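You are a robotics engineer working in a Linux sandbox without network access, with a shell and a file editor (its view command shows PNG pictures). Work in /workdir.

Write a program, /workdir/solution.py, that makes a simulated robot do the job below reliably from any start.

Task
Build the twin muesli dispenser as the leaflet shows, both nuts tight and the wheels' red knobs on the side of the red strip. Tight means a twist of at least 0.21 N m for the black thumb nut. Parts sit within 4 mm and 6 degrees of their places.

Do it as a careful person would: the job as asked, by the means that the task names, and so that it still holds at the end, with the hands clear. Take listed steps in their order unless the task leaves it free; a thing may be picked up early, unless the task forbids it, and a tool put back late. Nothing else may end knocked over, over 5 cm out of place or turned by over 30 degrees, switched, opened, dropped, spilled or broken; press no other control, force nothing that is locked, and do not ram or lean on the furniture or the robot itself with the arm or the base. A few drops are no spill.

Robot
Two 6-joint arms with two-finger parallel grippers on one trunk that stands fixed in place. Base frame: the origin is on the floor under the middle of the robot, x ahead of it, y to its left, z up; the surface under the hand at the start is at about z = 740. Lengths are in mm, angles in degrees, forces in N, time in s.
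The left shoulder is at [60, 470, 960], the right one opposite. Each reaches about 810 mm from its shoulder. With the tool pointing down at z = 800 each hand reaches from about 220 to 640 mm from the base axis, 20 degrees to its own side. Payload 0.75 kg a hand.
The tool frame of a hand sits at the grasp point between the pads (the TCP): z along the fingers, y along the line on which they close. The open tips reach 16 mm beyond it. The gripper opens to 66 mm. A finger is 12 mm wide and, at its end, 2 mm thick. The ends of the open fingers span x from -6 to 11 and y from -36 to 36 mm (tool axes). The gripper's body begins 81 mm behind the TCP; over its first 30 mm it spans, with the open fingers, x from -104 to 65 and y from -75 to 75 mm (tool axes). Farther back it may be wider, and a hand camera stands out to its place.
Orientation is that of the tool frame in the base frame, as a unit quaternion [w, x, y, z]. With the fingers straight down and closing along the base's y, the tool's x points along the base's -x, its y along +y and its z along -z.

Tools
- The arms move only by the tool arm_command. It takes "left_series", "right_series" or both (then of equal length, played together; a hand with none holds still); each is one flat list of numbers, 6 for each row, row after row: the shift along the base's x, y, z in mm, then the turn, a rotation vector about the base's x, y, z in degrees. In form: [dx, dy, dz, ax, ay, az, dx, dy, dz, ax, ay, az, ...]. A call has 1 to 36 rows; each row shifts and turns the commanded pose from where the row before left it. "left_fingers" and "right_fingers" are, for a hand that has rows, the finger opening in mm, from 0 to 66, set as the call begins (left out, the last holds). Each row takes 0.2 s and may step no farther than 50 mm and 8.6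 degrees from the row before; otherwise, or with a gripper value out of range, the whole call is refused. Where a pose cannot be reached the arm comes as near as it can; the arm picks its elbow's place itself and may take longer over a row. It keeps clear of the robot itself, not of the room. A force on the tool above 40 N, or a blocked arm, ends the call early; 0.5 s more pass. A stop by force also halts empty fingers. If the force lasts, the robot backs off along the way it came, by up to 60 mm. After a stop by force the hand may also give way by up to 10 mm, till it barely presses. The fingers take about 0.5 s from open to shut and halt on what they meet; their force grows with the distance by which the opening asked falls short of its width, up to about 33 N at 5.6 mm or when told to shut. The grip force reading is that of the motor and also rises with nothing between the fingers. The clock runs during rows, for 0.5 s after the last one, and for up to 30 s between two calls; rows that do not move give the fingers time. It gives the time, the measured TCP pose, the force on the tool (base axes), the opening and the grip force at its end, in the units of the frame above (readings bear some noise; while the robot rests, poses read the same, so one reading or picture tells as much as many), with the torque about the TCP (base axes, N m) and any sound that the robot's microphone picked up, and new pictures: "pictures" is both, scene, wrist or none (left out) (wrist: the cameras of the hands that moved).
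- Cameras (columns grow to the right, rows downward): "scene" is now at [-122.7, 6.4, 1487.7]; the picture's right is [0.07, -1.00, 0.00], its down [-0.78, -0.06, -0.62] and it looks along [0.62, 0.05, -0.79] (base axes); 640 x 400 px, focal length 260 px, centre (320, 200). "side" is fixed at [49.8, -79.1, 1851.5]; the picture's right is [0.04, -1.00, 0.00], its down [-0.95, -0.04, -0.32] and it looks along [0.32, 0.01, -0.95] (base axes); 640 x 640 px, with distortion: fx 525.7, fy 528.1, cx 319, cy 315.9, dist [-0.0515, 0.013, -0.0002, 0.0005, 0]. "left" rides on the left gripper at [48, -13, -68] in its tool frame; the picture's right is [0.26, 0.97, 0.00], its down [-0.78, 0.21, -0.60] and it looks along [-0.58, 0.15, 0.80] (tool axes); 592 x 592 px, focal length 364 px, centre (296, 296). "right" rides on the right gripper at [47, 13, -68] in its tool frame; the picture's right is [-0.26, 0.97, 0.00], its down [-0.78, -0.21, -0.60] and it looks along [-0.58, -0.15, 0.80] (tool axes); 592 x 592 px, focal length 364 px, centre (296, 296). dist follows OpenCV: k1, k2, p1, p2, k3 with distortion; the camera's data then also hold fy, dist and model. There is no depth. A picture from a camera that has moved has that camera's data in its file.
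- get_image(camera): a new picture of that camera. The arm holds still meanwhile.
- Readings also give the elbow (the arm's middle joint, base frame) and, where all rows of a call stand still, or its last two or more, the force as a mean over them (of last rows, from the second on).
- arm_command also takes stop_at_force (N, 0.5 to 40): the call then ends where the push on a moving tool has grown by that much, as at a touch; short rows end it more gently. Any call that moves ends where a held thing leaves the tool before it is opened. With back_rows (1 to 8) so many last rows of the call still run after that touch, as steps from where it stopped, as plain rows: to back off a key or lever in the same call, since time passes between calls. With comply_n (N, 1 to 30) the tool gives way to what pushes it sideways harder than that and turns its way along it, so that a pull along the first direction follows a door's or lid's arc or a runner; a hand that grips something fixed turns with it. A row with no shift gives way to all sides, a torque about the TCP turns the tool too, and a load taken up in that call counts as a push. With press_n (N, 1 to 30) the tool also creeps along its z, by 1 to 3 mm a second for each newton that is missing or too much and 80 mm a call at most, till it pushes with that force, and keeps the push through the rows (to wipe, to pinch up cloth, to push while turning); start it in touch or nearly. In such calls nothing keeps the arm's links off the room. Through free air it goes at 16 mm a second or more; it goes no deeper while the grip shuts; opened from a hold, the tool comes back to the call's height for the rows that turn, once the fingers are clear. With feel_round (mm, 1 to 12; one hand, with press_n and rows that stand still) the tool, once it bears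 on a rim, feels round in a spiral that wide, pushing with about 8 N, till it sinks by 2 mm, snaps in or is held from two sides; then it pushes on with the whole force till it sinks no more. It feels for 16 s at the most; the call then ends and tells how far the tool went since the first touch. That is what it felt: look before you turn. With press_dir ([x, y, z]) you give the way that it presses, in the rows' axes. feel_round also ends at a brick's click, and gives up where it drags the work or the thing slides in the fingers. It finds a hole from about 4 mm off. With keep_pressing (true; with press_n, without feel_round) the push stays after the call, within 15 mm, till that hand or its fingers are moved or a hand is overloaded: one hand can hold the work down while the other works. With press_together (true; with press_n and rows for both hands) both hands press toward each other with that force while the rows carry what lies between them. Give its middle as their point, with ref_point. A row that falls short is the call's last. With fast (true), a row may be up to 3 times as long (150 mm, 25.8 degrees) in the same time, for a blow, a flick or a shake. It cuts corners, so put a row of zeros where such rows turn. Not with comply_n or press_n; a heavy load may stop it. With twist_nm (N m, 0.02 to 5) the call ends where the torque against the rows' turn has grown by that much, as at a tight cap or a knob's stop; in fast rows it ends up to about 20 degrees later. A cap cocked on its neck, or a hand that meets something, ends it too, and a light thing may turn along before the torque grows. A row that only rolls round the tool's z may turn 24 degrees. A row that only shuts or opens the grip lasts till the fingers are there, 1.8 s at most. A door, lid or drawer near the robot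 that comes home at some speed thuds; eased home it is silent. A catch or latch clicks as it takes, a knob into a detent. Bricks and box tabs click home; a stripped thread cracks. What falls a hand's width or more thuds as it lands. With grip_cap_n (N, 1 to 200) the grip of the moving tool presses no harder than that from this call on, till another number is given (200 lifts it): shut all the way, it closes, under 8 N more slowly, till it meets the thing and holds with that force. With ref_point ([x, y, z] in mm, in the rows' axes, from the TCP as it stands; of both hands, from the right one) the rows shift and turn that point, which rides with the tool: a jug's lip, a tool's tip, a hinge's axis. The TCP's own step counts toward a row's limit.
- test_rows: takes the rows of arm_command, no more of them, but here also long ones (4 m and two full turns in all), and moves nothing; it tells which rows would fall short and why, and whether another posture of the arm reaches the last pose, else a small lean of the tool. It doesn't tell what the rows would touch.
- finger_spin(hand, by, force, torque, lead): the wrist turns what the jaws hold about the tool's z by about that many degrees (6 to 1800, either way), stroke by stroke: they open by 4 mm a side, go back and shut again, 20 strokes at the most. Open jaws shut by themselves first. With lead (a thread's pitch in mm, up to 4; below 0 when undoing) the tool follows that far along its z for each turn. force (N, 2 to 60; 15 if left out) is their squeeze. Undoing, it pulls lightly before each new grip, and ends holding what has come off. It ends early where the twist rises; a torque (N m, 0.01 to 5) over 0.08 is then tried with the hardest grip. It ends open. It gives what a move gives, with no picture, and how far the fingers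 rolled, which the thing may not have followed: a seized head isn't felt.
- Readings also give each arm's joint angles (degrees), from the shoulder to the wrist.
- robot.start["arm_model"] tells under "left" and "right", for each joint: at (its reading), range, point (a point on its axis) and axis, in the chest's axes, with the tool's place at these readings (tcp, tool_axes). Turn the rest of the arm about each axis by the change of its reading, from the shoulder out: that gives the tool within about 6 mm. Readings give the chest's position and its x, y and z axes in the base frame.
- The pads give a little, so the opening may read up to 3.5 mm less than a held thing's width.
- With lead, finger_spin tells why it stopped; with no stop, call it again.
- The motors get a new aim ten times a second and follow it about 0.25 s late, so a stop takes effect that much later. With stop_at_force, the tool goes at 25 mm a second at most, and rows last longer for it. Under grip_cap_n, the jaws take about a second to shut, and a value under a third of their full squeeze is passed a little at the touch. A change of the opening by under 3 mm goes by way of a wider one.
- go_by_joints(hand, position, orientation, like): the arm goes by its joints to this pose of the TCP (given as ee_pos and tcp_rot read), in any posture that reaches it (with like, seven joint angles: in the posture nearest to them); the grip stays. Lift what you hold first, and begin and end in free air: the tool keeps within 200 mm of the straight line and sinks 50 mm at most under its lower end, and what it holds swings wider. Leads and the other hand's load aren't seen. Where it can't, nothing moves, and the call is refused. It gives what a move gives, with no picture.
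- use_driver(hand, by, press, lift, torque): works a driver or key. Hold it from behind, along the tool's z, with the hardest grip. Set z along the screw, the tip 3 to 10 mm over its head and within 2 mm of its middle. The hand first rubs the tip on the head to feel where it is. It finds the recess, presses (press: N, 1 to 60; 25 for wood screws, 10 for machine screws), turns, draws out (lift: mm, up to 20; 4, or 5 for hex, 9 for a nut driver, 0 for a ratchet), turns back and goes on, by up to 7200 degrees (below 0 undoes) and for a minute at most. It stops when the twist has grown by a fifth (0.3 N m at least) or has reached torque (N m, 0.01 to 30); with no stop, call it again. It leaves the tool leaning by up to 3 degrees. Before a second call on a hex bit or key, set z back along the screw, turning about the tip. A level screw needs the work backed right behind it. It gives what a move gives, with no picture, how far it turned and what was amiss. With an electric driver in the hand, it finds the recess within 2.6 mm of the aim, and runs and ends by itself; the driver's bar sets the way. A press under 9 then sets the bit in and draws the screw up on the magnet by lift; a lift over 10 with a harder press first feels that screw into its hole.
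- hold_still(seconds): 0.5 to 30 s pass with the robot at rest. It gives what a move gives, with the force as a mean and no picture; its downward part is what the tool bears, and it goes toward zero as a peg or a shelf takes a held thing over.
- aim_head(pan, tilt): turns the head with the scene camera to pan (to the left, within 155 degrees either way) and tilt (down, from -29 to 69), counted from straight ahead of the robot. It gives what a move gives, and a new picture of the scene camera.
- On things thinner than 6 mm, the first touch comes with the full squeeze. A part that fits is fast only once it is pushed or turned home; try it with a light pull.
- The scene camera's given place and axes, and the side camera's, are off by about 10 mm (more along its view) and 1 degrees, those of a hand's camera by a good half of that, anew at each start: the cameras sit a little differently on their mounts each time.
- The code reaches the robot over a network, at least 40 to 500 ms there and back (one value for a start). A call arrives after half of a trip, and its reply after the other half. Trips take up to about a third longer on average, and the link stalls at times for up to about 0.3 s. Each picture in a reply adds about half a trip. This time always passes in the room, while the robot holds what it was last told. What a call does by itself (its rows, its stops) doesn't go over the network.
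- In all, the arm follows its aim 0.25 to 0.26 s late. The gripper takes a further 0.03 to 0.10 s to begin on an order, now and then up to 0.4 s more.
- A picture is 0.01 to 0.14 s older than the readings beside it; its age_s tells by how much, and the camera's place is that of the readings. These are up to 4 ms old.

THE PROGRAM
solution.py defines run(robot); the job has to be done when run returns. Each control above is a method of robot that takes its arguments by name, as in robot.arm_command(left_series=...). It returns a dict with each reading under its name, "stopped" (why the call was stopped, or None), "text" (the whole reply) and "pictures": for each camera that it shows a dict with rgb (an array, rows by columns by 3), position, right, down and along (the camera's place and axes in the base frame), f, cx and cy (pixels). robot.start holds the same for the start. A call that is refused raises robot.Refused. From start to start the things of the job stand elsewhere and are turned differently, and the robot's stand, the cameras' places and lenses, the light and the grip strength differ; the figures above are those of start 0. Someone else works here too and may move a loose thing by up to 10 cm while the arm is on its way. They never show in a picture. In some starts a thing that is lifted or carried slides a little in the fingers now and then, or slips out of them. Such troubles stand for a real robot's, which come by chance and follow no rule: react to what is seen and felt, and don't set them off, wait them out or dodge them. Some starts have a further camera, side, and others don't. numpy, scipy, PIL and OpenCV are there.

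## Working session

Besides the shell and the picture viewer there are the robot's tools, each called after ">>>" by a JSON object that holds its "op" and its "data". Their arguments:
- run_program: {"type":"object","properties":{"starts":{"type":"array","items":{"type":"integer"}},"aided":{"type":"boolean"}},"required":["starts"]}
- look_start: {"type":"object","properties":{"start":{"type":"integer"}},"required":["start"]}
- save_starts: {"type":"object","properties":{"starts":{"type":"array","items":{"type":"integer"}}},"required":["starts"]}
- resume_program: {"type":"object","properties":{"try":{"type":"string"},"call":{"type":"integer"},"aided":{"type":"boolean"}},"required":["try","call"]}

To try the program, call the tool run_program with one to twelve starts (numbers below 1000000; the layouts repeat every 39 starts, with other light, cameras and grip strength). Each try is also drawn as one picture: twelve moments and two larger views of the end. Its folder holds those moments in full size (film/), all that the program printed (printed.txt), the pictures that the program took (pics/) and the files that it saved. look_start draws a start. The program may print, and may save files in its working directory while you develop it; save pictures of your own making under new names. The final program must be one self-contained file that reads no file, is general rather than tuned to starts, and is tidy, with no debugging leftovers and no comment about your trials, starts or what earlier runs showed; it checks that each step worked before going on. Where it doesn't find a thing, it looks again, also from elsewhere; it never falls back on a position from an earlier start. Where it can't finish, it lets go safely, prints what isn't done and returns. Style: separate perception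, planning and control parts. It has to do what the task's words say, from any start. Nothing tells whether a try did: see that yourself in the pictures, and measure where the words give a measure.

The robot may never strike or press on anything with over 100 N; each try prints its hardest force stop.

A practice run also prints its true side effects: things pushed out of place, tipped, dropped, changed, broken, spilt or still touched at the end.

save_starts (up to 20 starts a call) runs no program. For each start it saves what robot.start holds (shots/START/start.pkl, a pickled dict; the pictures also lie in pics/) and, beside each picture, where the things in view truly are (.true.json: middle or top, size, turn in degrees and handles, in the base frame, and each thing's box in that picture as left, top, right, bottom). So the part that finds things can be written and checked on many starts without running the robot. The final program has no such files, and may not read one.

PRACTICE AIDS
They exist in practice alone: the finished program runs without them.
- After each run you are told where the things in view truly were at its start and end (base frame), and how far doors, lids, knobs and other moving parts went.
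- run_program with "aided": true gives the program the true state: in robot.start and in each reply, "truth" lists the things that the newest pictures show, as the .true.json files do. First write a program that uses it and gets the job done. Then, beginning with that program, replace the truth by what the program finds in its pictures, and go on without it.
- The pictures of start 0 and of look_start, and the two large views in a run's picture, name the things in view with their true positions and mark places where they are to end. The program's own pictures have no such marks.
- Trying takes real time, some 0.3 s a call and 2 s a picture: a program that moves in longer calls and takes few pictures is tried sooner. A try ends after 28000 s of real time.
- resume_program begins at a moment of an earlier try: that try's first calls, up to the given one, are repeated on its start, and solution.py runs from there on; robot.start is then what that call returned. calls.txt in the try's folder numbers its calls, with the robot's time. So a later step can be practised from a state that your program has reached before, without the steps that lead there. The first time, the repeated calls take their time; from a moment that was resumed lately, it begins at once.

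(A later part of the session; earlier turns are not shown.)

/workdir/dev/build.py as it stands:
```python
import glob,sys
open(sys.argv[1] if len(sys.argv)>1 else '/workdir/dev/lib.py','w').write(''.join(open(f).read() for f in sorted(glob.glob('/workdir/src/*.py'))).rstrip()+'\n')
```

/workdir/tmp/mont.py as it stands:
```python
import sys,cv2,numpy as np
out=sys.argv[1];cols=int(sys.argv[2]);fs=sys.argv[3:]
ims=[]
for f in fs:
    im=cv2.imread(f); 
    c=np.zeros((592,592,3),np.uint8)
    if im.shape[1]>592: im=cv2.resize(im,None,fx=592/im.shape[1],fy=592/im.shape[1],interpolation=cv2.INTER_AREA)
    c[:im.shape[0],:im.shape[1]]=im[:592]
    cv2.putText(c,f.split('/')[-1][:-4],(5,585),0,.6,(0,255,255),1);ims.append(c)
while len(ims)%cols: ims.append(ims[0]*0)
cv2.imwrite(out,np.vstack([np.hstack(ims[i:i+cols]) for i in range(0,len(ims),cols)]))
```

```bash
cd /workdir; python tmp/mont.py tmp/m.png 3 runs/018_start49/o381.jpg runs/018_start49/o463.jpg runs/018_start49/o465.jpg runs/018_start49/o467.jpg runs/018_start49/o468.jpg runs/018_start49/o548.jpg; grep -c MISS runs/018_*/log.txt | tr '\n' ' '; grep -oh "MISS:[a-z]*[0-9]*" runs/01[78]_*/log.txt | sort | uniq -c | tr '\n' ' '; grep -n "MISS" runs/018_start49/log.txt | sed 's/^\([0-9]*:\[[0-9]* \).*\(MISS:[a-z0-9]*\).*/\1\2/' | tr '\n' ' '
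```

```text
runs/018_start39/log.txt:1 runs/018_start40/log.txt:1 runs/018_start43/log.txt:9 runs/018_start44/log.txt:31 runs/018_start45/log.txt:6 runs/018_start48/log.txt:6 runs/018_start49/log.txt:15 runs/018_start52/log.txt:7 runs/018_start54/log.txt:7 runs/018_start55/log.txt:8 runs/018_start85/log.txt:6 runs/018_start86/log.txt:5      29 MISS:cha1      13 MISS:cha2      10 MISS:cha3       5 MISS:cha4       2 MISS:cha5       2 MISS:cha6       1 MISS:cha7       3 MISS:cup1       9 MISS:hop1       5 MISS:hop2       4 MISS:hop3       2 MISS:hop4       1 MISS:hop5       3 MISS:lid1       7 MISS:nut1       1 MISS:nut2       2 MISS:pil1       1 MISS:pil10       1 MISS:pil11       1 MISS:pil12       1 MISS:pil13       1 MISS:pil14       1 MISS:pil15       1 MISS:pil16       1 MISS:pil17       1 MISS:pil18       1 MISS:pil19       1 MISS:pil2       1 MISS:pil20       1 MISS:pil21       1 MISS:pil22       1 MISS:pil23       1 MISS:pil24       1 MISS:pil25       1 MISS:pil26       1 MISS:pil27       1 MISS:pil3       1 MISS:pil4       1 MISS:pil5       1 MISS:pil6       1 MISS:pil7       1 MISS:pil8       1 MISS:pil9      15 MISS:whe1       1 MISS:whe10       8 MISS:whe2       6 MISS:whe3       4 MISS:whe4       4 MISS:whe5       3 MISS:whe6       3 MISS:whe7       2 MISS:whe8       1 MISS:whe9       3 MISS:yok1 237:[226 MISS:nut1 239:[227 MISS:nut2 441:[421 MISS:hop1 443:[422 MISS:cha1 447:[425 MISS:hop2 449:[426 MISS:hop3 451:[428 MISS:yok1 468:[443 MISS:whe1 479:[453 MISS:cha1 483:[456 MISS:cha1 487:[459 MISS:cha1 489:[460 MISS:cha2 493:[463 MISS:cha3 494:[465 MISS:whe2 560:[550 MISS:cha1 
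```

View /workdir/tmp/m.png

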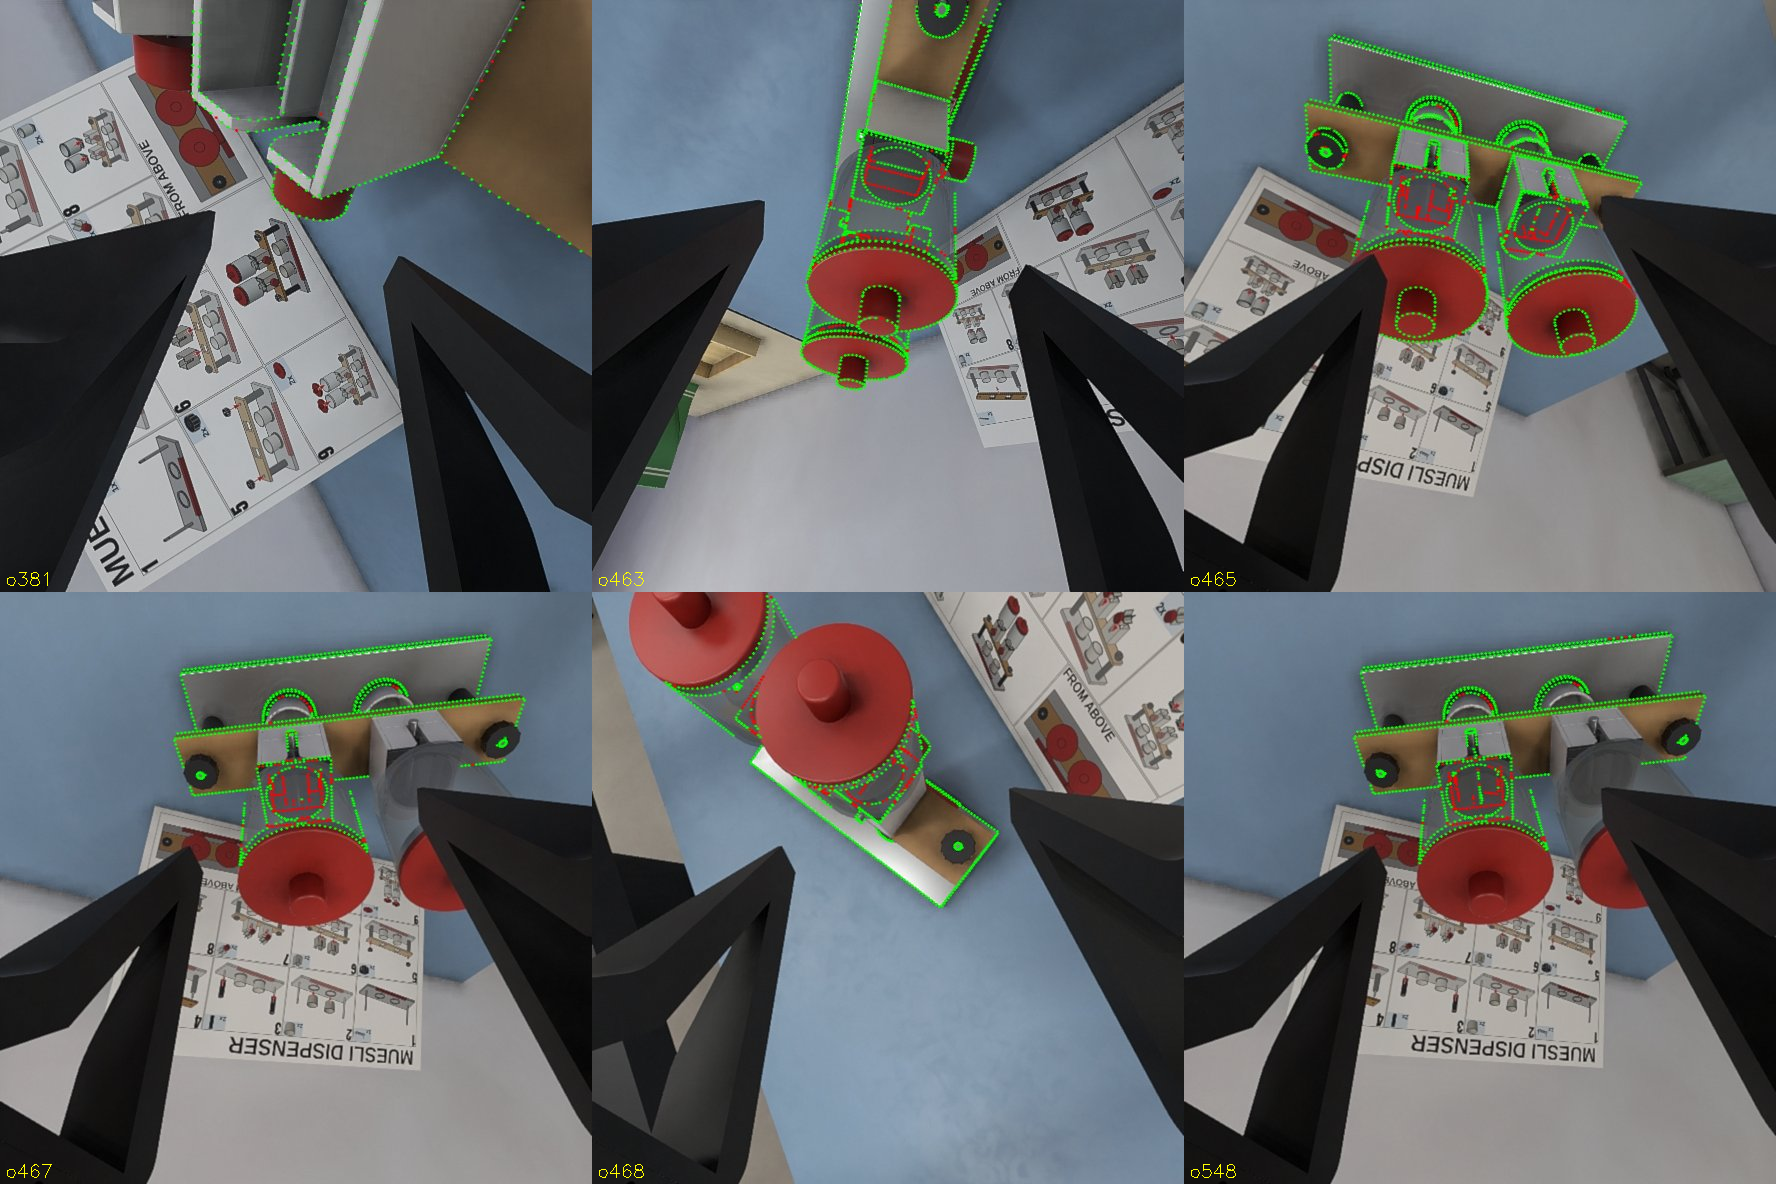

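```bash
cd /workdir; awk '/^\[(8[0-9]|9[0-9]|10[0-9]) /' runs/018_start44/log.txt | cut -c1-210; grep "MISS:pil" runs/018_start44/log.txt | cut -c1-150 | sed -n '1,2p;26,27p'
```

```text
[80 367s]  look l *yok 0.90/230/0 cha 0.54/232/1 lid 0.88/86/0 bas 0.88/56/0 whe 0.78/41/1 nut 0.78/30/0  inhand[-0.1  0.   0.5  0.2  0.   0.2] F[ 1. -1. -3.] op 57.4  1.4s
[81 374s]  look l *yok 0.88/230/0 bas 0.78/57/1 cup 0.61/15/0 hop 1.02/225/2 pil 0.62/22/0 cha 0.72/42/0 nut 0.83/24/0  off[ 1.2  2.  47.8 -0.2 -0.3  0.2] inhand[-0.1 -0.   0.4  0.2  0.   0.2] F[-2.  2. -2.] op
[82 377s]  look l *yok 0.91/230/0 bas 0.96/33/1 hop 1.04/220/1 pil 0.92/20/0 whe 0.92/20/0 cup 0.63/35/1 nut 0.76/21/0 cha 0.77/26/0  off[-1.3  0.1 31.4  0.2  0.2 -0. ] inhand[-0.1 -0.   0.5  0.1  0.   0.2] F[-
[83 380s]  look l *yok 0.88/231/0 bas 0.90/75/0 hop 1.02/219/0 pil 0.62/34/0 cup 0.68/26/0 cha 0.82/34/0 nut 0.78/23/0  off[ 1.  -1.9 34.9 -0.2 -0.4 -0.1] inhand[-0.1  0.   0.5  0.1 -0.   0.3] F[ 2. -2. -3.] op
[84 382s]  look l *yok 0.91/231/0 bas 0.97/31/0 hop 1.03/219/0 pil 0.96/20/0 whe 0.91/19/0 cup 0.65/38/0 nut 0.74/22/0 cha 0.82/25/0  off[-1.2  1.  31.5  0.2  0.2 -0.1] inhand[-0.1  0.   0.6  0.1 -0.   0.3] F[ 
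[85 385s]  look l *yok 0.88/231/1 bas 0.90/36/1 hop 1.04/220/1 pil 0.94/21/0 cup 0.66/34/0 nut 0.76/22/0 cha 0.84/28/0  off[ 0.2  0.1 32.7  0.   0.  -0.2] inhand[-0.1  0.   0.6  0.1 -0.   0.3] F[ 2. -2. -2.] op
[86 389s]  look l *yok 0.88/231/0 bas 0.87/52/1 hop 1.04/229/0 cup 0.54/43/0 whe 0.78/28/0 nut 0.80/25/0  off[-0.5  0.6 20.6  0.2  0.1  0.1] inhand[-0.1  0.   0.6  0.  -0.1  0.3] F[-1.  1. -1.] op 57.4  0.7s
[86 389s]   PRESS yoke to 21.2  -> h 20.6 [21.  20.2]
[87 392s]  look l *yok 0.86/226/0 bas 0.68/78/0 hop 1.03/233/1 lid 0.90/21/0 whe 0.85/36/0 nut 0.80/27/0  off[-0.2 -0.  15.6  0.1  0.3  0.1] inhand[-0.1  0.   0.6  0.  -0.1  0.3] F[-0.  0. -2.] op 57.4  0.7s
[88 396s]  look l *yok 0.88/223/2 WIDE(0.52) bas 0.67/88/1 hop 1.03/239/1 lid 0.90/35/0 MISS:cup1 whe 0.81/56/0 nut 0.78/33/0  off[ 0.1 -3.7  1.2  0.   0.2  0.3] inhand[-0.1  0.   0.6  0.  -0.4  0.3] F[ 6. -4. 
[88 396s]   PRESS yoke to 3.0  -> h 1.2 [1.3 1.2]
[90 401s]  look l bas 0.71/134/6 yok 0.93/248/4 hop 0.98/289/3 pil 0.88/24/0 lid 0.78/87/0 whe 0.85/71/0 nut 0.81/32/0 cha 0.77/17/1  F[ 1. -1. -1.] op 66.2  1.0s
[90 401s] PLACED yoke  [-0.  -2.8  0.  -0.1 -0.2  0.2]
[90 401s] PRINT Setback: the yoke does not sit right.
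[90 401s] STATE clear_hands
[92 412s]  look l bas 0.76/466/3 yok 0.94/416/0 hop 0.95/267/0 cup 0.70/105/1 cup 0.81/74/1 lid 0.83/83/0 whe 0.85/75/0 nut 0.78/25/1  F[-2.  2. -2.] op 66.2  1.0s
[94 424s]  look r bas 0.80/516/5 yok 0.90/406/2 hop 0.96/247/1 cha 0.83/161/0 cup 0.79/96/1 cup 0.93/60/0 nut 0.89/44/0  F[ 0. -1. -1.] op 65.8  0.6s
[94 424s] PREPARE None 2s
[94 424s] STATE install the yoke at +0 mm along the base
[96 437s]  look l bas 0.75/136/2 yok 0.94/248/3 hop 0.99/288/0 pil 0.99/22/0 cup 0.53/49/2 lid 0.77/87/0 whe 0.88/70/0 nut 0.80/32/0  F[-6.  5. -2.] op 66.2  1.1s
[96 437s] PICK yoke left [497.2  58.8 838.8] lean 0 tilt 20 drop 0.0 q [-38.3  43.4  55.2 -12.8  69.6  60.6]
[97 441s]  look l bas 0.67/106/1 yok 0.92/244/2 hop 1.02/300/0 pil 0.99/20/0 cup 0.51/52/1 lid 0.84/78/0 whe 0.86/70/0 nut 0.80/33/0  togo[ -0.3  -9.7 -25.8  -0.   -0.    0. ] F[ 5. -4. -1.] op 66.2  1.1s
[98 446s]  look l bas 0.65/89/0 yok 0.87/230/1 hop 1.00/311/0 lid 0.93/29/0 whe 0.82/47/0 nut 0.77/33/0  togo[ 0.8  0.4  1.2  0.1  0.  -0.2] F[ 6. -5. -0.] op 66.2  0.8s
[99 449s]  look l bas 0.57/91/2 yok 0.86/229/3 hop 0.98/312/2 lid 0.92/35/0 cup 0.51/51/1 whe 0.82/49/0 nut 0.78/34/0  togo[ 1.1  0.1 -0.4 -0.  -0.1  0. ] F[ 3. -1. -0.] op 66.2  0.9s
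[101 455s]  look l *yok 0.88/231/0 bas 0.98/25/0 hop 1.03/214/1 whe 0.92/21/0 cup 0.66/38/0 nut 0.83/23/0  inhand[ 0.5 -0.2  0.2  0.1  0.2 -0.1] F[-6.  4. -2.] op 57.4  1.1s
[103 461s]  look l *yok 0.90/231/0 bas 0.97/33/0 hop 1.03/215/0 pil 0.85/24/0 cup 0.68/34/0 cha 0.82/29/0 nut 0.82/22/0  off[-0.3  1.1 33.5  0.1  0.1  0. ] inhand[ 0.5 -0.1  0.2  0.2  0.2 -0.1] F[ 4. -4. -0.] o
[104 464s]  look l *yok 0.88/231/1 bas 0.87/37/2 hop 1.04/212/1 pil 0.85/24/0 cup 0.65/30/0 cha 0.83/30/0 nut 0.80/23/0  off[ 0.5 -0.9 32.2 -0.1  0.   0. ] inhand[ 0.5 -0.1  0.3  0.2  0.1 -0.1] F[ 9. -8.  0.] o
[105 467s]  look l *yok 0.90/231/1 bas 0.97/29/0 hop 1.04/214/0 pil 0.96/19/0 whe 0.93/19/0 cup 0.65/35/0 nut 0.80/22/0 cha 0.84/25/0  off[-0.2  0.6 31.4  0.3  0.1 -0. ] inhand[ 0.5 -0.1  0.2  0.2  0.1 -0.1] F[
[106 471s]  look l *yok 0.88/231/1 bas 0.99/46/1 hop 1.02/212/1 whe 0.91/22/0 cup 0.52/38/0 nut 0.83/23/0  off[-0.3 -0.4 22.  -0.1  0.3 -0.1] inhand[ 0.5 -0.1  0.2  0.3  0.1 -0.1] F[ 2. -1. -2.] op 57.4  0.5s
[106 471s]   PRESS yoke to 21.2  -> h 22.0 [21.8 22.1]
[107 474s]  look l *yok 0.87/227/1 bas 0.66/78/1 hop 1.02/219/0 pil 0.99/12/0 lid 0.89/22/0 whe 0.86/39/0 nut 0.79/26/0  off[-1.1  0.8 15.9  0.2  0.2  0.1] inhand[ 0.5 -0.1  0.3  0.3  0.1 -0.1] F[-4.  3. -5.] o
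[108 477s]  look l *yok 0.86/231/1 bas 0.68/76/3 hop 1.04/219/2 whe 0.88/32/0 nut 0.77/25/0  off[-0.5 -0.  16.6 -0.  -0.  -0.1] inhand[ 0.5 -0.   0.3  0.3  0.  -0.1] F[-1.  1. -2.] op 57.4  0.6s
[109 480s]  look l *yok 0.87/223/1 bas 0.69/80/1 hop 1.01/226/1 lid 0.90/33/0 cup 0.53/49/0 whe 0.81/49/0 nut 0.81/33/0  off[ 0.1  0.3  2.6 -0.  -0.   0.2] inhand[ 0.5 -0.   0.3  0.3 -0.1 -0.1] F[ 3. -2. -1.] o
[109 480s]   PRESS yoke to 3.0  -> h 2.6 [2.6 2.7]
[215 872s]  look r bas 0.78/121/7 yok 0.90/222/8 MISS:pil1 nut 0.67/93/3 whe 0.74/104/4 lid 0.88/84/2 cha 0.66/19/6  togo[-0.9  0.9 -1.2 -0.2  0.3  0.
[222 902s]  look r bas 0.76/116/4 yok 0.90/205/16 MISS:pil1 nut 0.68/92/1 whe 0.73/111/1 lid 0.89/87/1 cha 0.80/22/1 hop 0.82/22/1  togo[ 0.9  1.   2.
[261 1070s]  look r bas 0.76/112/1 yok 0.91/165/9 MISS:pil25 whe 0.80/110/0 nut 0.71/60/0 lid 0.89/87/0 cha 0.77/19/0  togo[-0.2  0.  -0.1  0.2  0.1  
[264 1086s]  look r bas 0.77/121/2 yok 0.89/203/5 MISS:pil26 nut 0.61/92/1 whe 0.80/110/1 lid 0.88/84/1 cha 0.82/18/0  togo[ 0.  -0.  -1.  -0.1  0.1  
```

```bash
cd /workdir; awk '/^\[(1[4-9]|2[0-4]) /' runs/018_start52/log.txt | cut -c1-200; echo; awk '/^\[(33[6-9]|34[0-9]|35[0-9]|36[0-7]) /' runs/018_start85/log.txt | cut -c1-190
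```

```text
[14 102s]  look r whe 0.73/122/1 nut 0.71/50/1  F[-6. -3. -1.] op 46.0  0.6s
[14 102s] PICK wheel right [601.4 -56.2 758.6] lean 0 tilt 38 drop 0 q [ 36.   53.4  59.5   7.   30.4 -32.3]
[15 106s]  look r whe 0.72/110/1  togo[ 11.8   9.5 -23.8  -0.2   0.3  -0. ] F[ 8.  6. -2.] op 46.0  0.5s
[16 109s]  look r whe 0.65/99/2  togo[-0.6 -0.5 -2.4 -0.1  0.2 -0. ] F[ 6.  4. -1.] op 46.0  0.5s
[17 111s]  look r whe 0.63/100/1 nut 0.65/19/1  togo[ 0.   0.5  2.4  0.1 -0.2  0.2] F[ 9.  7. -2.] op 46.0  0.5s
[18 113s]  look r whe 0.62/97/1 nut 0.66/20/0  togo[ 0.8 -0.2  1.5 -0.2 -0.  -0.1] F[10.  8. -3.] op 46.0  0.5s
[20 118s]  look r nut 0.74/77/1  inhand[ 1.6 -0.   2.   0.2 -0.1  0. ] F[ 3.  1. -2.] op 29.2  1.5s
[20 118s] PRINT Setback: the wheel is not seen in the hand.
[20 118s] STATE clear_hands
[21 130s]  look r pil 0.71/21/0 cup 0.66/66/1 bas 0.75/24/1  off[-0.3 -1.3 18.3 -0.2 -0.2  0.2] inhand[ 1.5 -0.   2.   0.2 -0.3  0. ] F[ 1.  1. -0.] op 29.2  1.9s
[22 134s]  look r cup 0.61/80/2 pil 0.71/23/1  off[-0.  -0.1  5.1 -0.2  0.1  0. ] inhand[ 1.5 -0.   2.   0.2 -0.3  0. ] F[ 0.  1. -1.] op 28.6  1.6s
[23 138s]  look r WIDE(0.36) *whe 0.78/82/3 cup 0.63/76/1 pil 0.99/14/0  off[-0.   0.9  2.7 -1.9 -0.1  0.6] inhand[-0.7  0.2 -1.5  1.5 -0.5 -2. ] F[-0.  0. -1.] op 28.6  1.3s
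[23 138s]   PRESS wheel to -1.5  -> h 2.7 
[24 142s]  look r WIDE(0.27) *whe 0.76/85/0 cup 0.56/86/3  off[ 3.1  0.5  0.4 -0.3  3.4 -0.9] inhand[-1.   0.2 -0.9  1.7  3.4 -1.9] F[-0. -0.  3.] op 28.6  1.5s
[24 142s]   PRESS wheel to -3.0  -> h 0.4 

[336 1148s]  look l hop 0.58/261/1  togo[ 1.  -0.7  1.7 -0.1 -0.1 -0. ] F[ 2. -1. -1.] op 26.0  1.6s
[338 1153s]  look l *hop 0.52/206/1  inhand[-0.8  0.8 -1.2  0.5 -0.2 -0.4] F[ 8. -4. -1.] op 4.3  1.7s
[339 1160s]  look l *hop 0.47/206/0 cha 0.75/167/4 yok 0.97/17/0 cha 0.57/119/1 lid 0.94/24/1  off[-0.4 -1.3 28.1 -0.1  0.4  0.2] inhand[-0.6  0.9 -1.2  0.5 -0.1 -0.6] F[ 4. -4.  0.] op 4.3 
[340 1165s]  look l *hop 0.49/206/0 yok 0.98/16/0 cha 0.70/158/1 whe 0.68/38/1 lid 0.94/27/0  off[ 0.6  1.5 12.7  0.2 -0.   0.4] inhand[-0.4  0.9 -1.2  0.4 -0.1 -0.9] F[ 1. -2. -3.] op 4.3  
[341 1168s]  look l *hop 0.47/206/0 cha 0.72/175/0 yok 0.92/18/0 MISS:cha1 whe 0.64/42/0 lid 0.93/21/0  off[ 0.4 -1.1 14.6 -0.3 -0.2 -0.2] inhand[-0.4  0.9 -1.2  0.4 -0.1 -0.9] F[ 4. -4.  0.
[342 1172s]  look l *hop 0.48/205/0 cha 0.72/171/1 yok 0.95/18/0 whe 0.63/40/0 lid 0.94/26/0  off[-0.2  1.2 14.4  0.2  0.1 -0. ] inhand[-0.4  0.9 -1.2  0.4 -0.1 -0.9] F[-4.  4. -4.] op 4.3  
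[343 1176s]  look l *hop 0.48/205/0 yok 0.95/18/0 cha 0.71/168/1 whe 0.68/41/0 lid 0.94/24/0  off[ 0.4 -0.2 13.3 -0.1 -0.   0.2] inhand[-0.3  0.9 -1.2  0.4 -0.1 -0.9] F[-3.  3. -4.] op 4.3  
[344 1180s]  look l *hop 0.48/206/0 yok 0.98/14/0 cha 0.72/159/0 whe 0.66/39/0 lid 0.93/22/0  off[ 1.3 -1.3  9.1 -0.7 -0.5  0.3] inhand[-0.3  0.9 -1.2  0.3 -0.1 -1. ] F[-6.  6. -2.] op 4.3  
[344 1180s]   PRESS hopper to 1.1  -> h 9.1 [8.6 9.6]
[345 1185s]  look l *hop 0.47/207/0 cha 0.73/171/0 yok 0.94/16/0 whe 0.61/42/0 lid 0.94/21/0  off[ 0.7 -0.8 15.7 -0.2 -0.1  0.1] inhand[-0.2  0.9 -1.2  0.3 -0.1 -1.1] F[-0.  0. -2.] op 4.3  
[346 1194s]  look l *hop 0.48/207/1 cha 0.71/166/0 yok 0.98/14/0 whe 0.72/39/0 lid 0.95/20/0  off[ 0.3 -0.5  9.  -0.5 -0.6  0. ] inhand[-0.2  0.9 -1.3  0.4 -0.1 -1.1] F[ 3. -4.  4.] op 4.3  
[346 1194s]   PRESS hopper to 1.1 circles -> h 9.0 [8.5 9.4]
[347 1199s]  look l *hop 0.47/207/0 cha 0.72/182/1 yok 0.94/21/0 whe 0.67/40/0 lid 0.94/24/0  off[-1.   0.5 16.2  0.   0.1 -0.1] inhand[-0.2  0.9 -1.3  0.4 -0.1 -1.2] F[ 1.  0. -2.] op 4.3  
[348 1202s]  look l *hop 0.49/207/0 yok 0.95/20/0 cha 0.73/175/1 whe 0.70/41/0 lid 0.94/25/0  off[-0.6  0.9 12.7  0.3  0.2  0.1] inhand[-0.2  0.9 -1.3  0.4 -0.1 -1.3] F[-5.  5. -4.] op 4.3  
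[349 1212s]  look l *hop 0.47/208/2 cha 0.72/168/1 yok 0.94/14/0 MISS:cha2 whe 0.69/39/0 lid 0.94/16/0  off[ 0.7 -2.5  9.  -1.  -0.6 -0.2] inhand[-0.2  0.9 -1.3  0.5 -0.  -1.3] F[-2.  2.  1.
[349 1212s]   PRESS hopper to 1.1 circles -> h 9.0 [8.4 9.6]
[350 1216s]  look l *hop 0.48/208/1 cha 0.72/165/1 yok 0.98/13/0 whe 0.62/40/0 lid 0.92/17/0  off[ 1.1 -0.4 17.2 -0.4 -0.4  0.1] inhand[-0.2  0.9 -1.3  0.5 -0.  -1.3] F[ 6. -6.  2.] op 4.3  
[351 1220s]  look l *hop 0.49/208/0 cha 0.72/179/2 yok 0.93/19/0 whe 0.69/41/0 lid 0.88/22/3  off[-0.4 -0.8 15.3 -0.3 -0.   0.1] inhand[-0.2  0.9 -1.3  0.5 -0.  -1.4] F[ 5. -6.  1.] op 4.3  
[352 1229s]  look l *hop 0.47/207/1 yok 0.98/12/0 cha 0.71/158/0 whe 0.72/38/0 lid 0.92/18/0  off[ 1.6 -0.9  9.1 -0.5 -0.6 -0.1] inhand[-0.2  0.9 -1.4  0.6 -0.  -1.4] F[-4.  4. -2.] op 4.3  
[352 1229s]   PRESS hopper to 1.1 circles -> h 9.1 [8.7 9.6]
[353 1233s]  look l *hop 0.47/208/0 cha 0.72/164/1 yok 0.94/15/0 whe 0.69/39/0 lid 0.94/22/0  off[ 0.1  1.2 16.3  0.1 -0.1  0.1] inhand[-0.3  0.9 -1.4  0.6 -0.  -1.4] F[-2.  2. -2.] op 4.3  
[354 1236s]  look l *hop 0.49/207/0 yok 0.96/18/1 cha 0.63/187/0 whe 0.76/39/0 lid 0.94/27/0  off[-1.2  1.4  9.5  0.3  0.2  0.1] inhand[-0.2  0.9 -1.4  0.6 -0.  -1.4] F[-4.  5. -4.] op 4.3  
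[355 1239s]  look l *hop 0.47/207/0 cha 0.73/177/2 yok 0.92/21/0 whe 0.62/42/0 lid 0.93/23/0  off[-0.7 -0.4 13.4 -0.1  0.   0.1] inhand[-0.2  0.9 -1.4  0.5 -0.  -1.4] F[ 3. -4. -0.] op 4.3  
[356 1249s]  look l *hop 0.46/206/1 cha 0.73/174/0 yok 0.93/16/0 whe 0.70/40/0 lid 0.90/17/0  off[ 0.1 -3.3  9.1 -0.8 -0.5 -0.3] inhand[-0.2  0.9 -1.4  0.6  0.1 -1.4] F[ 1. -2.  3.] op 4.3  
[356 1249s]   PRESS hopper to 1.1 circles -> h 9.1 [8.6 9.6]
[357 1252s]  look l *hop 0.47/206/0 cha 0.73/180/1 yok 0.92/18/0 whe 0.68/40/0 lid 0.93/20/0  off[-1.1 -1.  17.6 -0.2 -0.  -0.1] inhand[-0.2  0.9 -1.4  0.6  0.2 -1.4] F[-2.  2. -2.] op 4.3  
[358 1256s]  look l *hop 0.47/206/0 cha 0.70/165/6 yok 0.96/17/1 whe 0.71/38/1 lid 0.93/24/1  off[-0.7  1.  12.5  0.4  0.2  0.2] inhand[-0.2  0.9 -1.4  0.6  0.2 -1.4] F[-5.  5. -4.] op 4.3  
[359 1259s]  look l *hop 0.47/206/0 cha 0.70/166/2 yok 0.94/14/0 whe 0.70/38/0 lid 0.92/19/0  off[ 0.4  0.2 11.7 -0.1 -0.  -0.1] inhand[-0.2  0.9 -1.4  0.6  0.3 -1.4] F[-2.  3. -3.] op 4.3  
[360 1268s]  look l *hop 0.47/205/0 cha 0.73/156/0 yok 0.88/12/0 whe 0.67/38/0  off[ 2.3 -3.2  9.3 -0.8 -0.7 -0.2] inhand[-0.2  0.9 -1.4  0.6  0.3 -1.4] F[ 4. -5.  3.] op 4.3  1.8s
[360 1268s]   PRESS hopper to 1.1 circles -> h 9.3 [8.6 9.9]
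[361 1272s]  look l *hop 0.48/205/0 cha 0.73/166/0 yok 0.98/13/0 whe 0.62/41/0  off[ 0.2  0.  22.1 -0.2 -0.2  0.1] inhand[-0.1  0.9 -1.4  0.6  0.4 -1.5] F[-8.  9. -6.] op 4.3  1.2s
[362 1275s]  look l *hop 0.46/204/0 cha 0.71/170/2 yok 0.95/17/0 whe 0.70/40/0 lid 0.93/19/0  off[-0.4 -0.8 10.   0.   0.1 -0.2] inhand[-0.1  0.9 -1.4  0.5  0.4 -1.5] F[-2.  1. -4.] op 4.3  
[363 1284s]  look l MISS:cha3 cha 0.70/145/0 whe 0.64/36/0  off[ 3.3 -1.7  8.5 -0.7 -0.7 -0.1] inhand[-0.1  0.9 -1.4  0.5  0.4 -1.5] F[ 1. -1.  2.] op 4.2  1.3s
[363 1284s]   PRESS hopper to 1.1 circles -> h 8.5 [7.9 9. ]
[364 1287s]  look l *hop 0.47/202/19 cha 0.73/167/0 yok 0.98/13/0 cha 0.50/84/0  off[-0.7 -1.4 17.  -0.2  0.6 -0.1] inhand[-0.2  0.9 -1.4  0.9  1.1 -1.6] F[ 6. -7.  2.] op 4.2  1.5s
[365 1290s]  look l *hop 0.48/203/2 cha 0.71/151/0 whe 0.66/36/0 lid 0.95/13/0  off[ 0.2 -0.1 11.1  0.   0.1  0.3] inhand[-0.3  0.9 -1.4  0.9  1.3 -1.6] F[ 6. -6.  1.] op 3.9  2.0s
[366 1300s]  look l *hop 0.48/202/4 cha 0.70/150/0 whe 0.65/36/0  off[ 0.3 -1.1  8.6 -0.4 -0.1 -0.1] inhand[-0.3  0.9 -1.4  0.9  1.7 -1.6] F[ 5. -5.  4.] op 4.2  1.8s
[366 1300s]   PRESS hopper to 1.1 circles -> h 8.6 [8.4 8.8]
[366 1300s] PRINT Setback: the hopper does not go in.
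[366 1300s] STATE clear_hands
```

```bash
cd /workdir; ls; wc -l src/*.py; cat dev/mk.sh
```

```text
dev
ex
pics
runs
shots
solution.py
src
src_009
src_014
src_016
src_017
start0
tmp
    23 src/00_head.py
   104 src/10_geometry.py
   154 src/20_shape.py
   169 src/25_parts.py
    41 src/27_kinds.py
   271 src/30_edges.py
   198 src/32_survey.py
    65 src/35_linkage.py
   185 src/40_belief.py
   269 src/45_world.py
   174 src/50_grips.py
   332 src/55_planner.py
   195 src/60_arm.py
   197 src/65_skills.py
   277 src/70_job.py
  2654 total
#!/bin/bash
# builds solution.py with development hooks (extra files given as arguments are appended)
cd /workdir && python dev/build.py && cat dev/lib.py dev/hooks.py "$@" > solution.py && python -c "import solution"
```

```bash
cd /workdir; cat src/70_job.py
```

```text
# ---------------------------------------------------------------------------
# The job
# ---------------------------------------------------------------------------

PATIENCE = 8
SWEEP = [np.array([x, y, TABLE]) for x in (330, 490, 650) for y in range(-600, 601, 240)]


class Job:
    def __init__(self, robot):
        self.robot = robot
        self.world = World(robot.start)
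        self.agenda, self.planner = Agenda(self.world), Planner(self.world)
        self.arms = {hand: Arm(robot, self.world, hand) for hand in self.world.hands}
        self.setbacks, self.settled = collections.Counter(), set()

    def run(self):
        while max(self.setbacks.values(), default=0) < PATIENCE:
            try:
                self.clear_hands()
                self.find_parts()
                self.assemble()
                self.review()
                break
            except Setback as setback:
                print(f"Setback: {setback}.")
                self.setbacks[len(self.agenda.undone())] += 1
        self.finish()

    def assemble(self):
        self.prepare()
        for place in self.agenda.undone():
            if not place.filled():
                self.install(place)
            if not place.done():
                self.fasten(place)

    def review(self):
        """Looks the dispenser over with both hands' cameras."""
        parts, tried = [place.part for place in self.agenda.places], []
        for hand in self.world.hands:
            self.inspect(self.world.base.centre() + 60 * UP, tried, [hand], parts)
        for part in parts:
            if part.misses > 1:
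                part.lose()
                raise Setback(f"a {part.kind.name} has left its place")

    def finish(self):
        try:
            self.clear_hands()
        except Setback as setback:
            print(f"Setback: {setback}.")
        undone = self.agenda.undone()
        print("Not done: " + ", ".join(map(str, undone)) + "." if undone else "The dispenser is built.")

    # Moving about

    def travel(self, arm, joints, opening=None, picture=False):
        hand = arm.hand
        route = self.planner.route(hand, joints, hand.opening if opening is None else max(opening, hand.opening))
        if route is None:
            raise Setback(f"there is no free way for the {hand.name} arm")
        arm.synchronise()
        arm.follow(route, 30 if arm.grip else 40, opening, picture)

    def withdraw(self, arm):
        """Gets a hand clear of things: with a load upwards, else backwards."""
        for _ in range(6):
            tool = (lifted if arm.grip else backed)(arm.hand.placement(), 25)
            clear = self.planner.gap(arm.hand) >= (3 if arm.grip else 11)
            if clear or arm.linkage.room(arm.hand.joints_for(tool)) < -7:
                break
            arm.line(tool, 8, picture=False)

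    def park(self, arm):
        joints = arm.linkage.joints(pose(arm.linkage.shoulder * (0, 1.06, 0) + (330, 0, 1080), DOWN))
        if np.abs(joints - arm.hand.joints).max() > 4:
            self.travel(arm, joints, 66)

    def engage(self, hand):
        """The arm of this hand, with the other one out of its way."""
        for other, arm in self.arms.items():
            if other is not hand:
                self.park(arm)
        return self.arms[hand]

    def clear_hands(self):
        """Leaves both hands empty and parked."""
        for hand, arm in self.arms.items():
            load = self.world.load(hand)
            if load and arm.holds():
                self.withdraw(arm)
                stop = self.planner.aside(hand, arm.grip)
                if stop is None:
                    raise Setback(f"there is no place to put the {load.kind.name} down")
                self.deliver(arm, *stop)
                load.distrust()
            elif load:
                load.lose()
            if arm.grip:
                arm.let_go()
            self.withdraw(arm)
        for arm in self.arms.values():
            self.park(arm)

    # Finding the parts

    def glimpse(self):
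        try:
            reply = self.robot.aim_head(pan=0, tilt=48)
        except self.robot.Refused as refusal:
            raise Setback(f"the head does not turn ({refusal})") from None
        self.world.read(reply)
        self.world.glimpse(reply["pictures"]["scene"])

    def inspect(self, spot, tried, hands=None, focus=()):
        """Looks at a spot with a hand's camera, from a direction not yet tried. Gives the things seen."""
        options = [(*self.planner.viewpoint(hand, spot, tried), hand) for hand in hands or self.world.hands]
        _, joints, direction, hand = min(options, key=lambda option: option[0])
        tried.append(UP if joints is None else direction)
        if joints is None:
            return set()
        arm = self.engage(hand)
        self.travel(arm, joints, 66, picture=True)
        return arm.look(*focus)

    def find_parts(self):
        """Looks with the head, then with the hands: at the base, at each unsure thing, and all over the mat."""
        world, tried = self.world, collections.defaultdict(list)
        self.search_places(40)
        if world.unsure():
            self.glimpse()
        if not world.base.located:
            raise Setback("the base is not in sight")
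        world.jostle(2)
        for hand in world.hands:
            towards = unit((hand.linkage.shoulder - world.base.centre()) * (1, 1, 0))
            self.inspect(world.base.placement()[:3, 3] + 60 * towards, [], [hand])
        sweep = list(SWEEP)
        while missing := [thing for thing in world.unsure() if thing.kind is not LEAFLET]:
            leads = [thing for thing in missing if (thing.located or thing.lost) and len(tried[thing]) < 3]
            if leads:
                thing = min(leads, key=lambda thing: thing.centre()[1])
                self.inspect(np.r_[thing.centre()[:2], TABLE + 20], tried[thing])
            elif sweep:
                sweep.sort(key=lambda spot: -np.linalg.norm(spot - missing[0].centre()))
                self.inspect(sweep.pop(), [])
            else:
                break
        for thing in missing:
            thing.distrust()
        self.search_places(np.inf)

    def search_places(self, reach):
        """Looks for parts in their places, if they were lost within this reach of them."""
        for place in self.agenda.places:
            if place.part and place.part.lost:
                away = self.agenda.goal(place).placement() - place.part.placement()
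                if np.linalg.norm(away[:2, 3]) < reach:
                    self.search_place(place)

    def search_place(self, place):
        """Looks whether a lost part sits in its place after all, or lies askew there."""
        part, last, tried = place.part, place.part.placement(), []
        for doubt, support in (0, 0.5), (5, 0.65):
            part.reset(place.local(), np.minimum(place.step.spreads(), 20) + doubt, self.world.base)
            part.located = part.sure = True
            if part in self.inspect(part.centre(), tried, focus=[part]) and part.support > support:
                part.lost = False
                self.confirm(part, self.agenda.goal(place))
                return
        part.reset(last, np.zeros(6))
        part.lose()

    # Fitting the parts

    def prepare(self):
        """Stands fallen parts up, and moves those that would be hard to fit or are in the way to better places."""
        for _ in self.agenda.places:
            thing, goal = self.planner.preparation(self.agenda, self.settled)
            if thing is None:
                break
            stood = thing.stands()
            self.bring(thing, goal)
            if stood:
                self.settled.add(thing)
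            else:
                thing.distrust()
                self.clear_hands()
                self.find_parts()

    def install(self, place):
        thing, goal = self.agenda.part_for(place), self.agenda.goal(place)
        if thing is None:
            raise Setback(f"no loose {place.step.kind.name} is in sight")
        self.agenda.fill(place, thing)
        self.bring(thing, goal)

    def bring(self, thing, goal):
        arm, plan = self.approach(thing, goal)
        pick(arm, thing, plan.grip)
        self.withdraw(arm)
        self.deliver(arm, goal, plan.turn)

    def approach(self, thing, goal):
        """Goes to hover over a part, and plans anew if it is not where it was thought to be."""
        for _ in range(4):
            plan = transfer(self.planner.site(thing), self.planner.site(thing, goal))
            if plan is None:
                self.settled.clear()
                raise Setback(f"there is no way to take the {thing.kind.name} to its place")
            thing.relabel(thing.kind.twins[plan.twin])
            arm, tool = self.engage(plan.hand), thing.placement() @ plan.grip.tool
            self.travel(arm, arm.hand.joints_for(backed(tool, HOVER)), plan.grip.opening, picture=True)
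            if thing not in arm.look(thing):
                thing.lose()
                raise Setback(f"the {thing.kind.name} is not where it was")
            change = step_between(tool, thing.placement() @ plan.grip.tool)
            if np.linalg.norm(change[:3]) < 8 and np.linalg.norm(change[3:]) < 6:
                return arm, plan
        raise Setback(f"the {thing.kind.name} does not stay in its place")

    def deliver(self, arm, goal, turn):
        """Carries the load to its goal, leaves it there and checks that it sits."""
        thing = self.world.load(arm.hand)
        for _ in range(2):
            slip = step_between(pose(PAD), thing.local @ arm.grip.tool @ pose(PAD))
            if np.abs(slip).max() > 5:
                arm.grip = replace(arm.grip, tool=inverse(thing.local))
                cost, turn = self.planner.best_turn(arm.hand, arm.grip, goal)
                if cost == np.inf:
                    raise Setback(f"the {thing.kind.name} has slid too far in the fingers")
            insertion = Insertion(arm, goal, turn)
            tool = insertion.aim(goal.entry() + ABOVE)
            if np.abs(step_between(arm.hand.placement(), tool)).max() > 10:
                self.travel(arm, arm.hand.joints_for(tool), picture=True)
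                insertion.look()
        if not insertion.run() and thing not in self.inspect(thing.centre(), [], focus=[thing]):
            thing.lose()
            raise Setback(f"the {thing.kind.name} is not where it was put")
        self.confirm(thing, goal)

    def confirm(self, thing, goal):
        """Checks that a part sits at its goal; from then on, that helps to tell where it is."""
        wanted = min((goal.placement() @ turn for turn in goal.turns),
                     key=lambda wanted: np.abs(wanted - thing.placement())[:3, :3].sum())
        if thing.parent:
            wanted = inverse(thing.parent.placement()) @ wanted
        error = step_between(wanted, thing.local)
        if thing.kind is NUT:
            error[2] = max(error[2], 0)
        spreads = np.array(goal.step.spreads() if goal.step else (30, 30, 0.2, 0.2, 0.2, 30))
        if np.any(np.abs(error) > spreads + np.multiply((1.8, 1.8, 2.5, 3, 3, 3), 1 if goal.step else 2)):
            thing.attach(None)
            raise Setback(f"the {thing.kind.name} does not sit right")
        thing.settle(wanted, spreads)

    def fasten(self, place):
        nut = place.part
        nut.reset(pose((place.offset, 0, nut.local[2, 3])), (0.2, 0.2, 1.0, 0.1, 0.1, 0), self.world.base)
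        stroke = self.planner.stroke(nut)
        if stroke is None:
            raise Setback("there is no way to turn the nut")
        arm, hover = self.engage(stroke.hand), backed(nut.placement() @ stroke.grip.tool, HOVER / 2)
        self.travel(arm, arm.hand.joints_for(hover), stroke.grip.opening, picture=True)
        if nut not in arm.look(nut):
            nut.lose()
            raise Setback("the nut is not on its rod")
        Tightening(arm, nut, stroke).run()
        place.tight = True
        self.withdraw(arm)
        self.world.jostle(2)
        arm.look(nut)


def run(robot):
    Job(robot).run()
```

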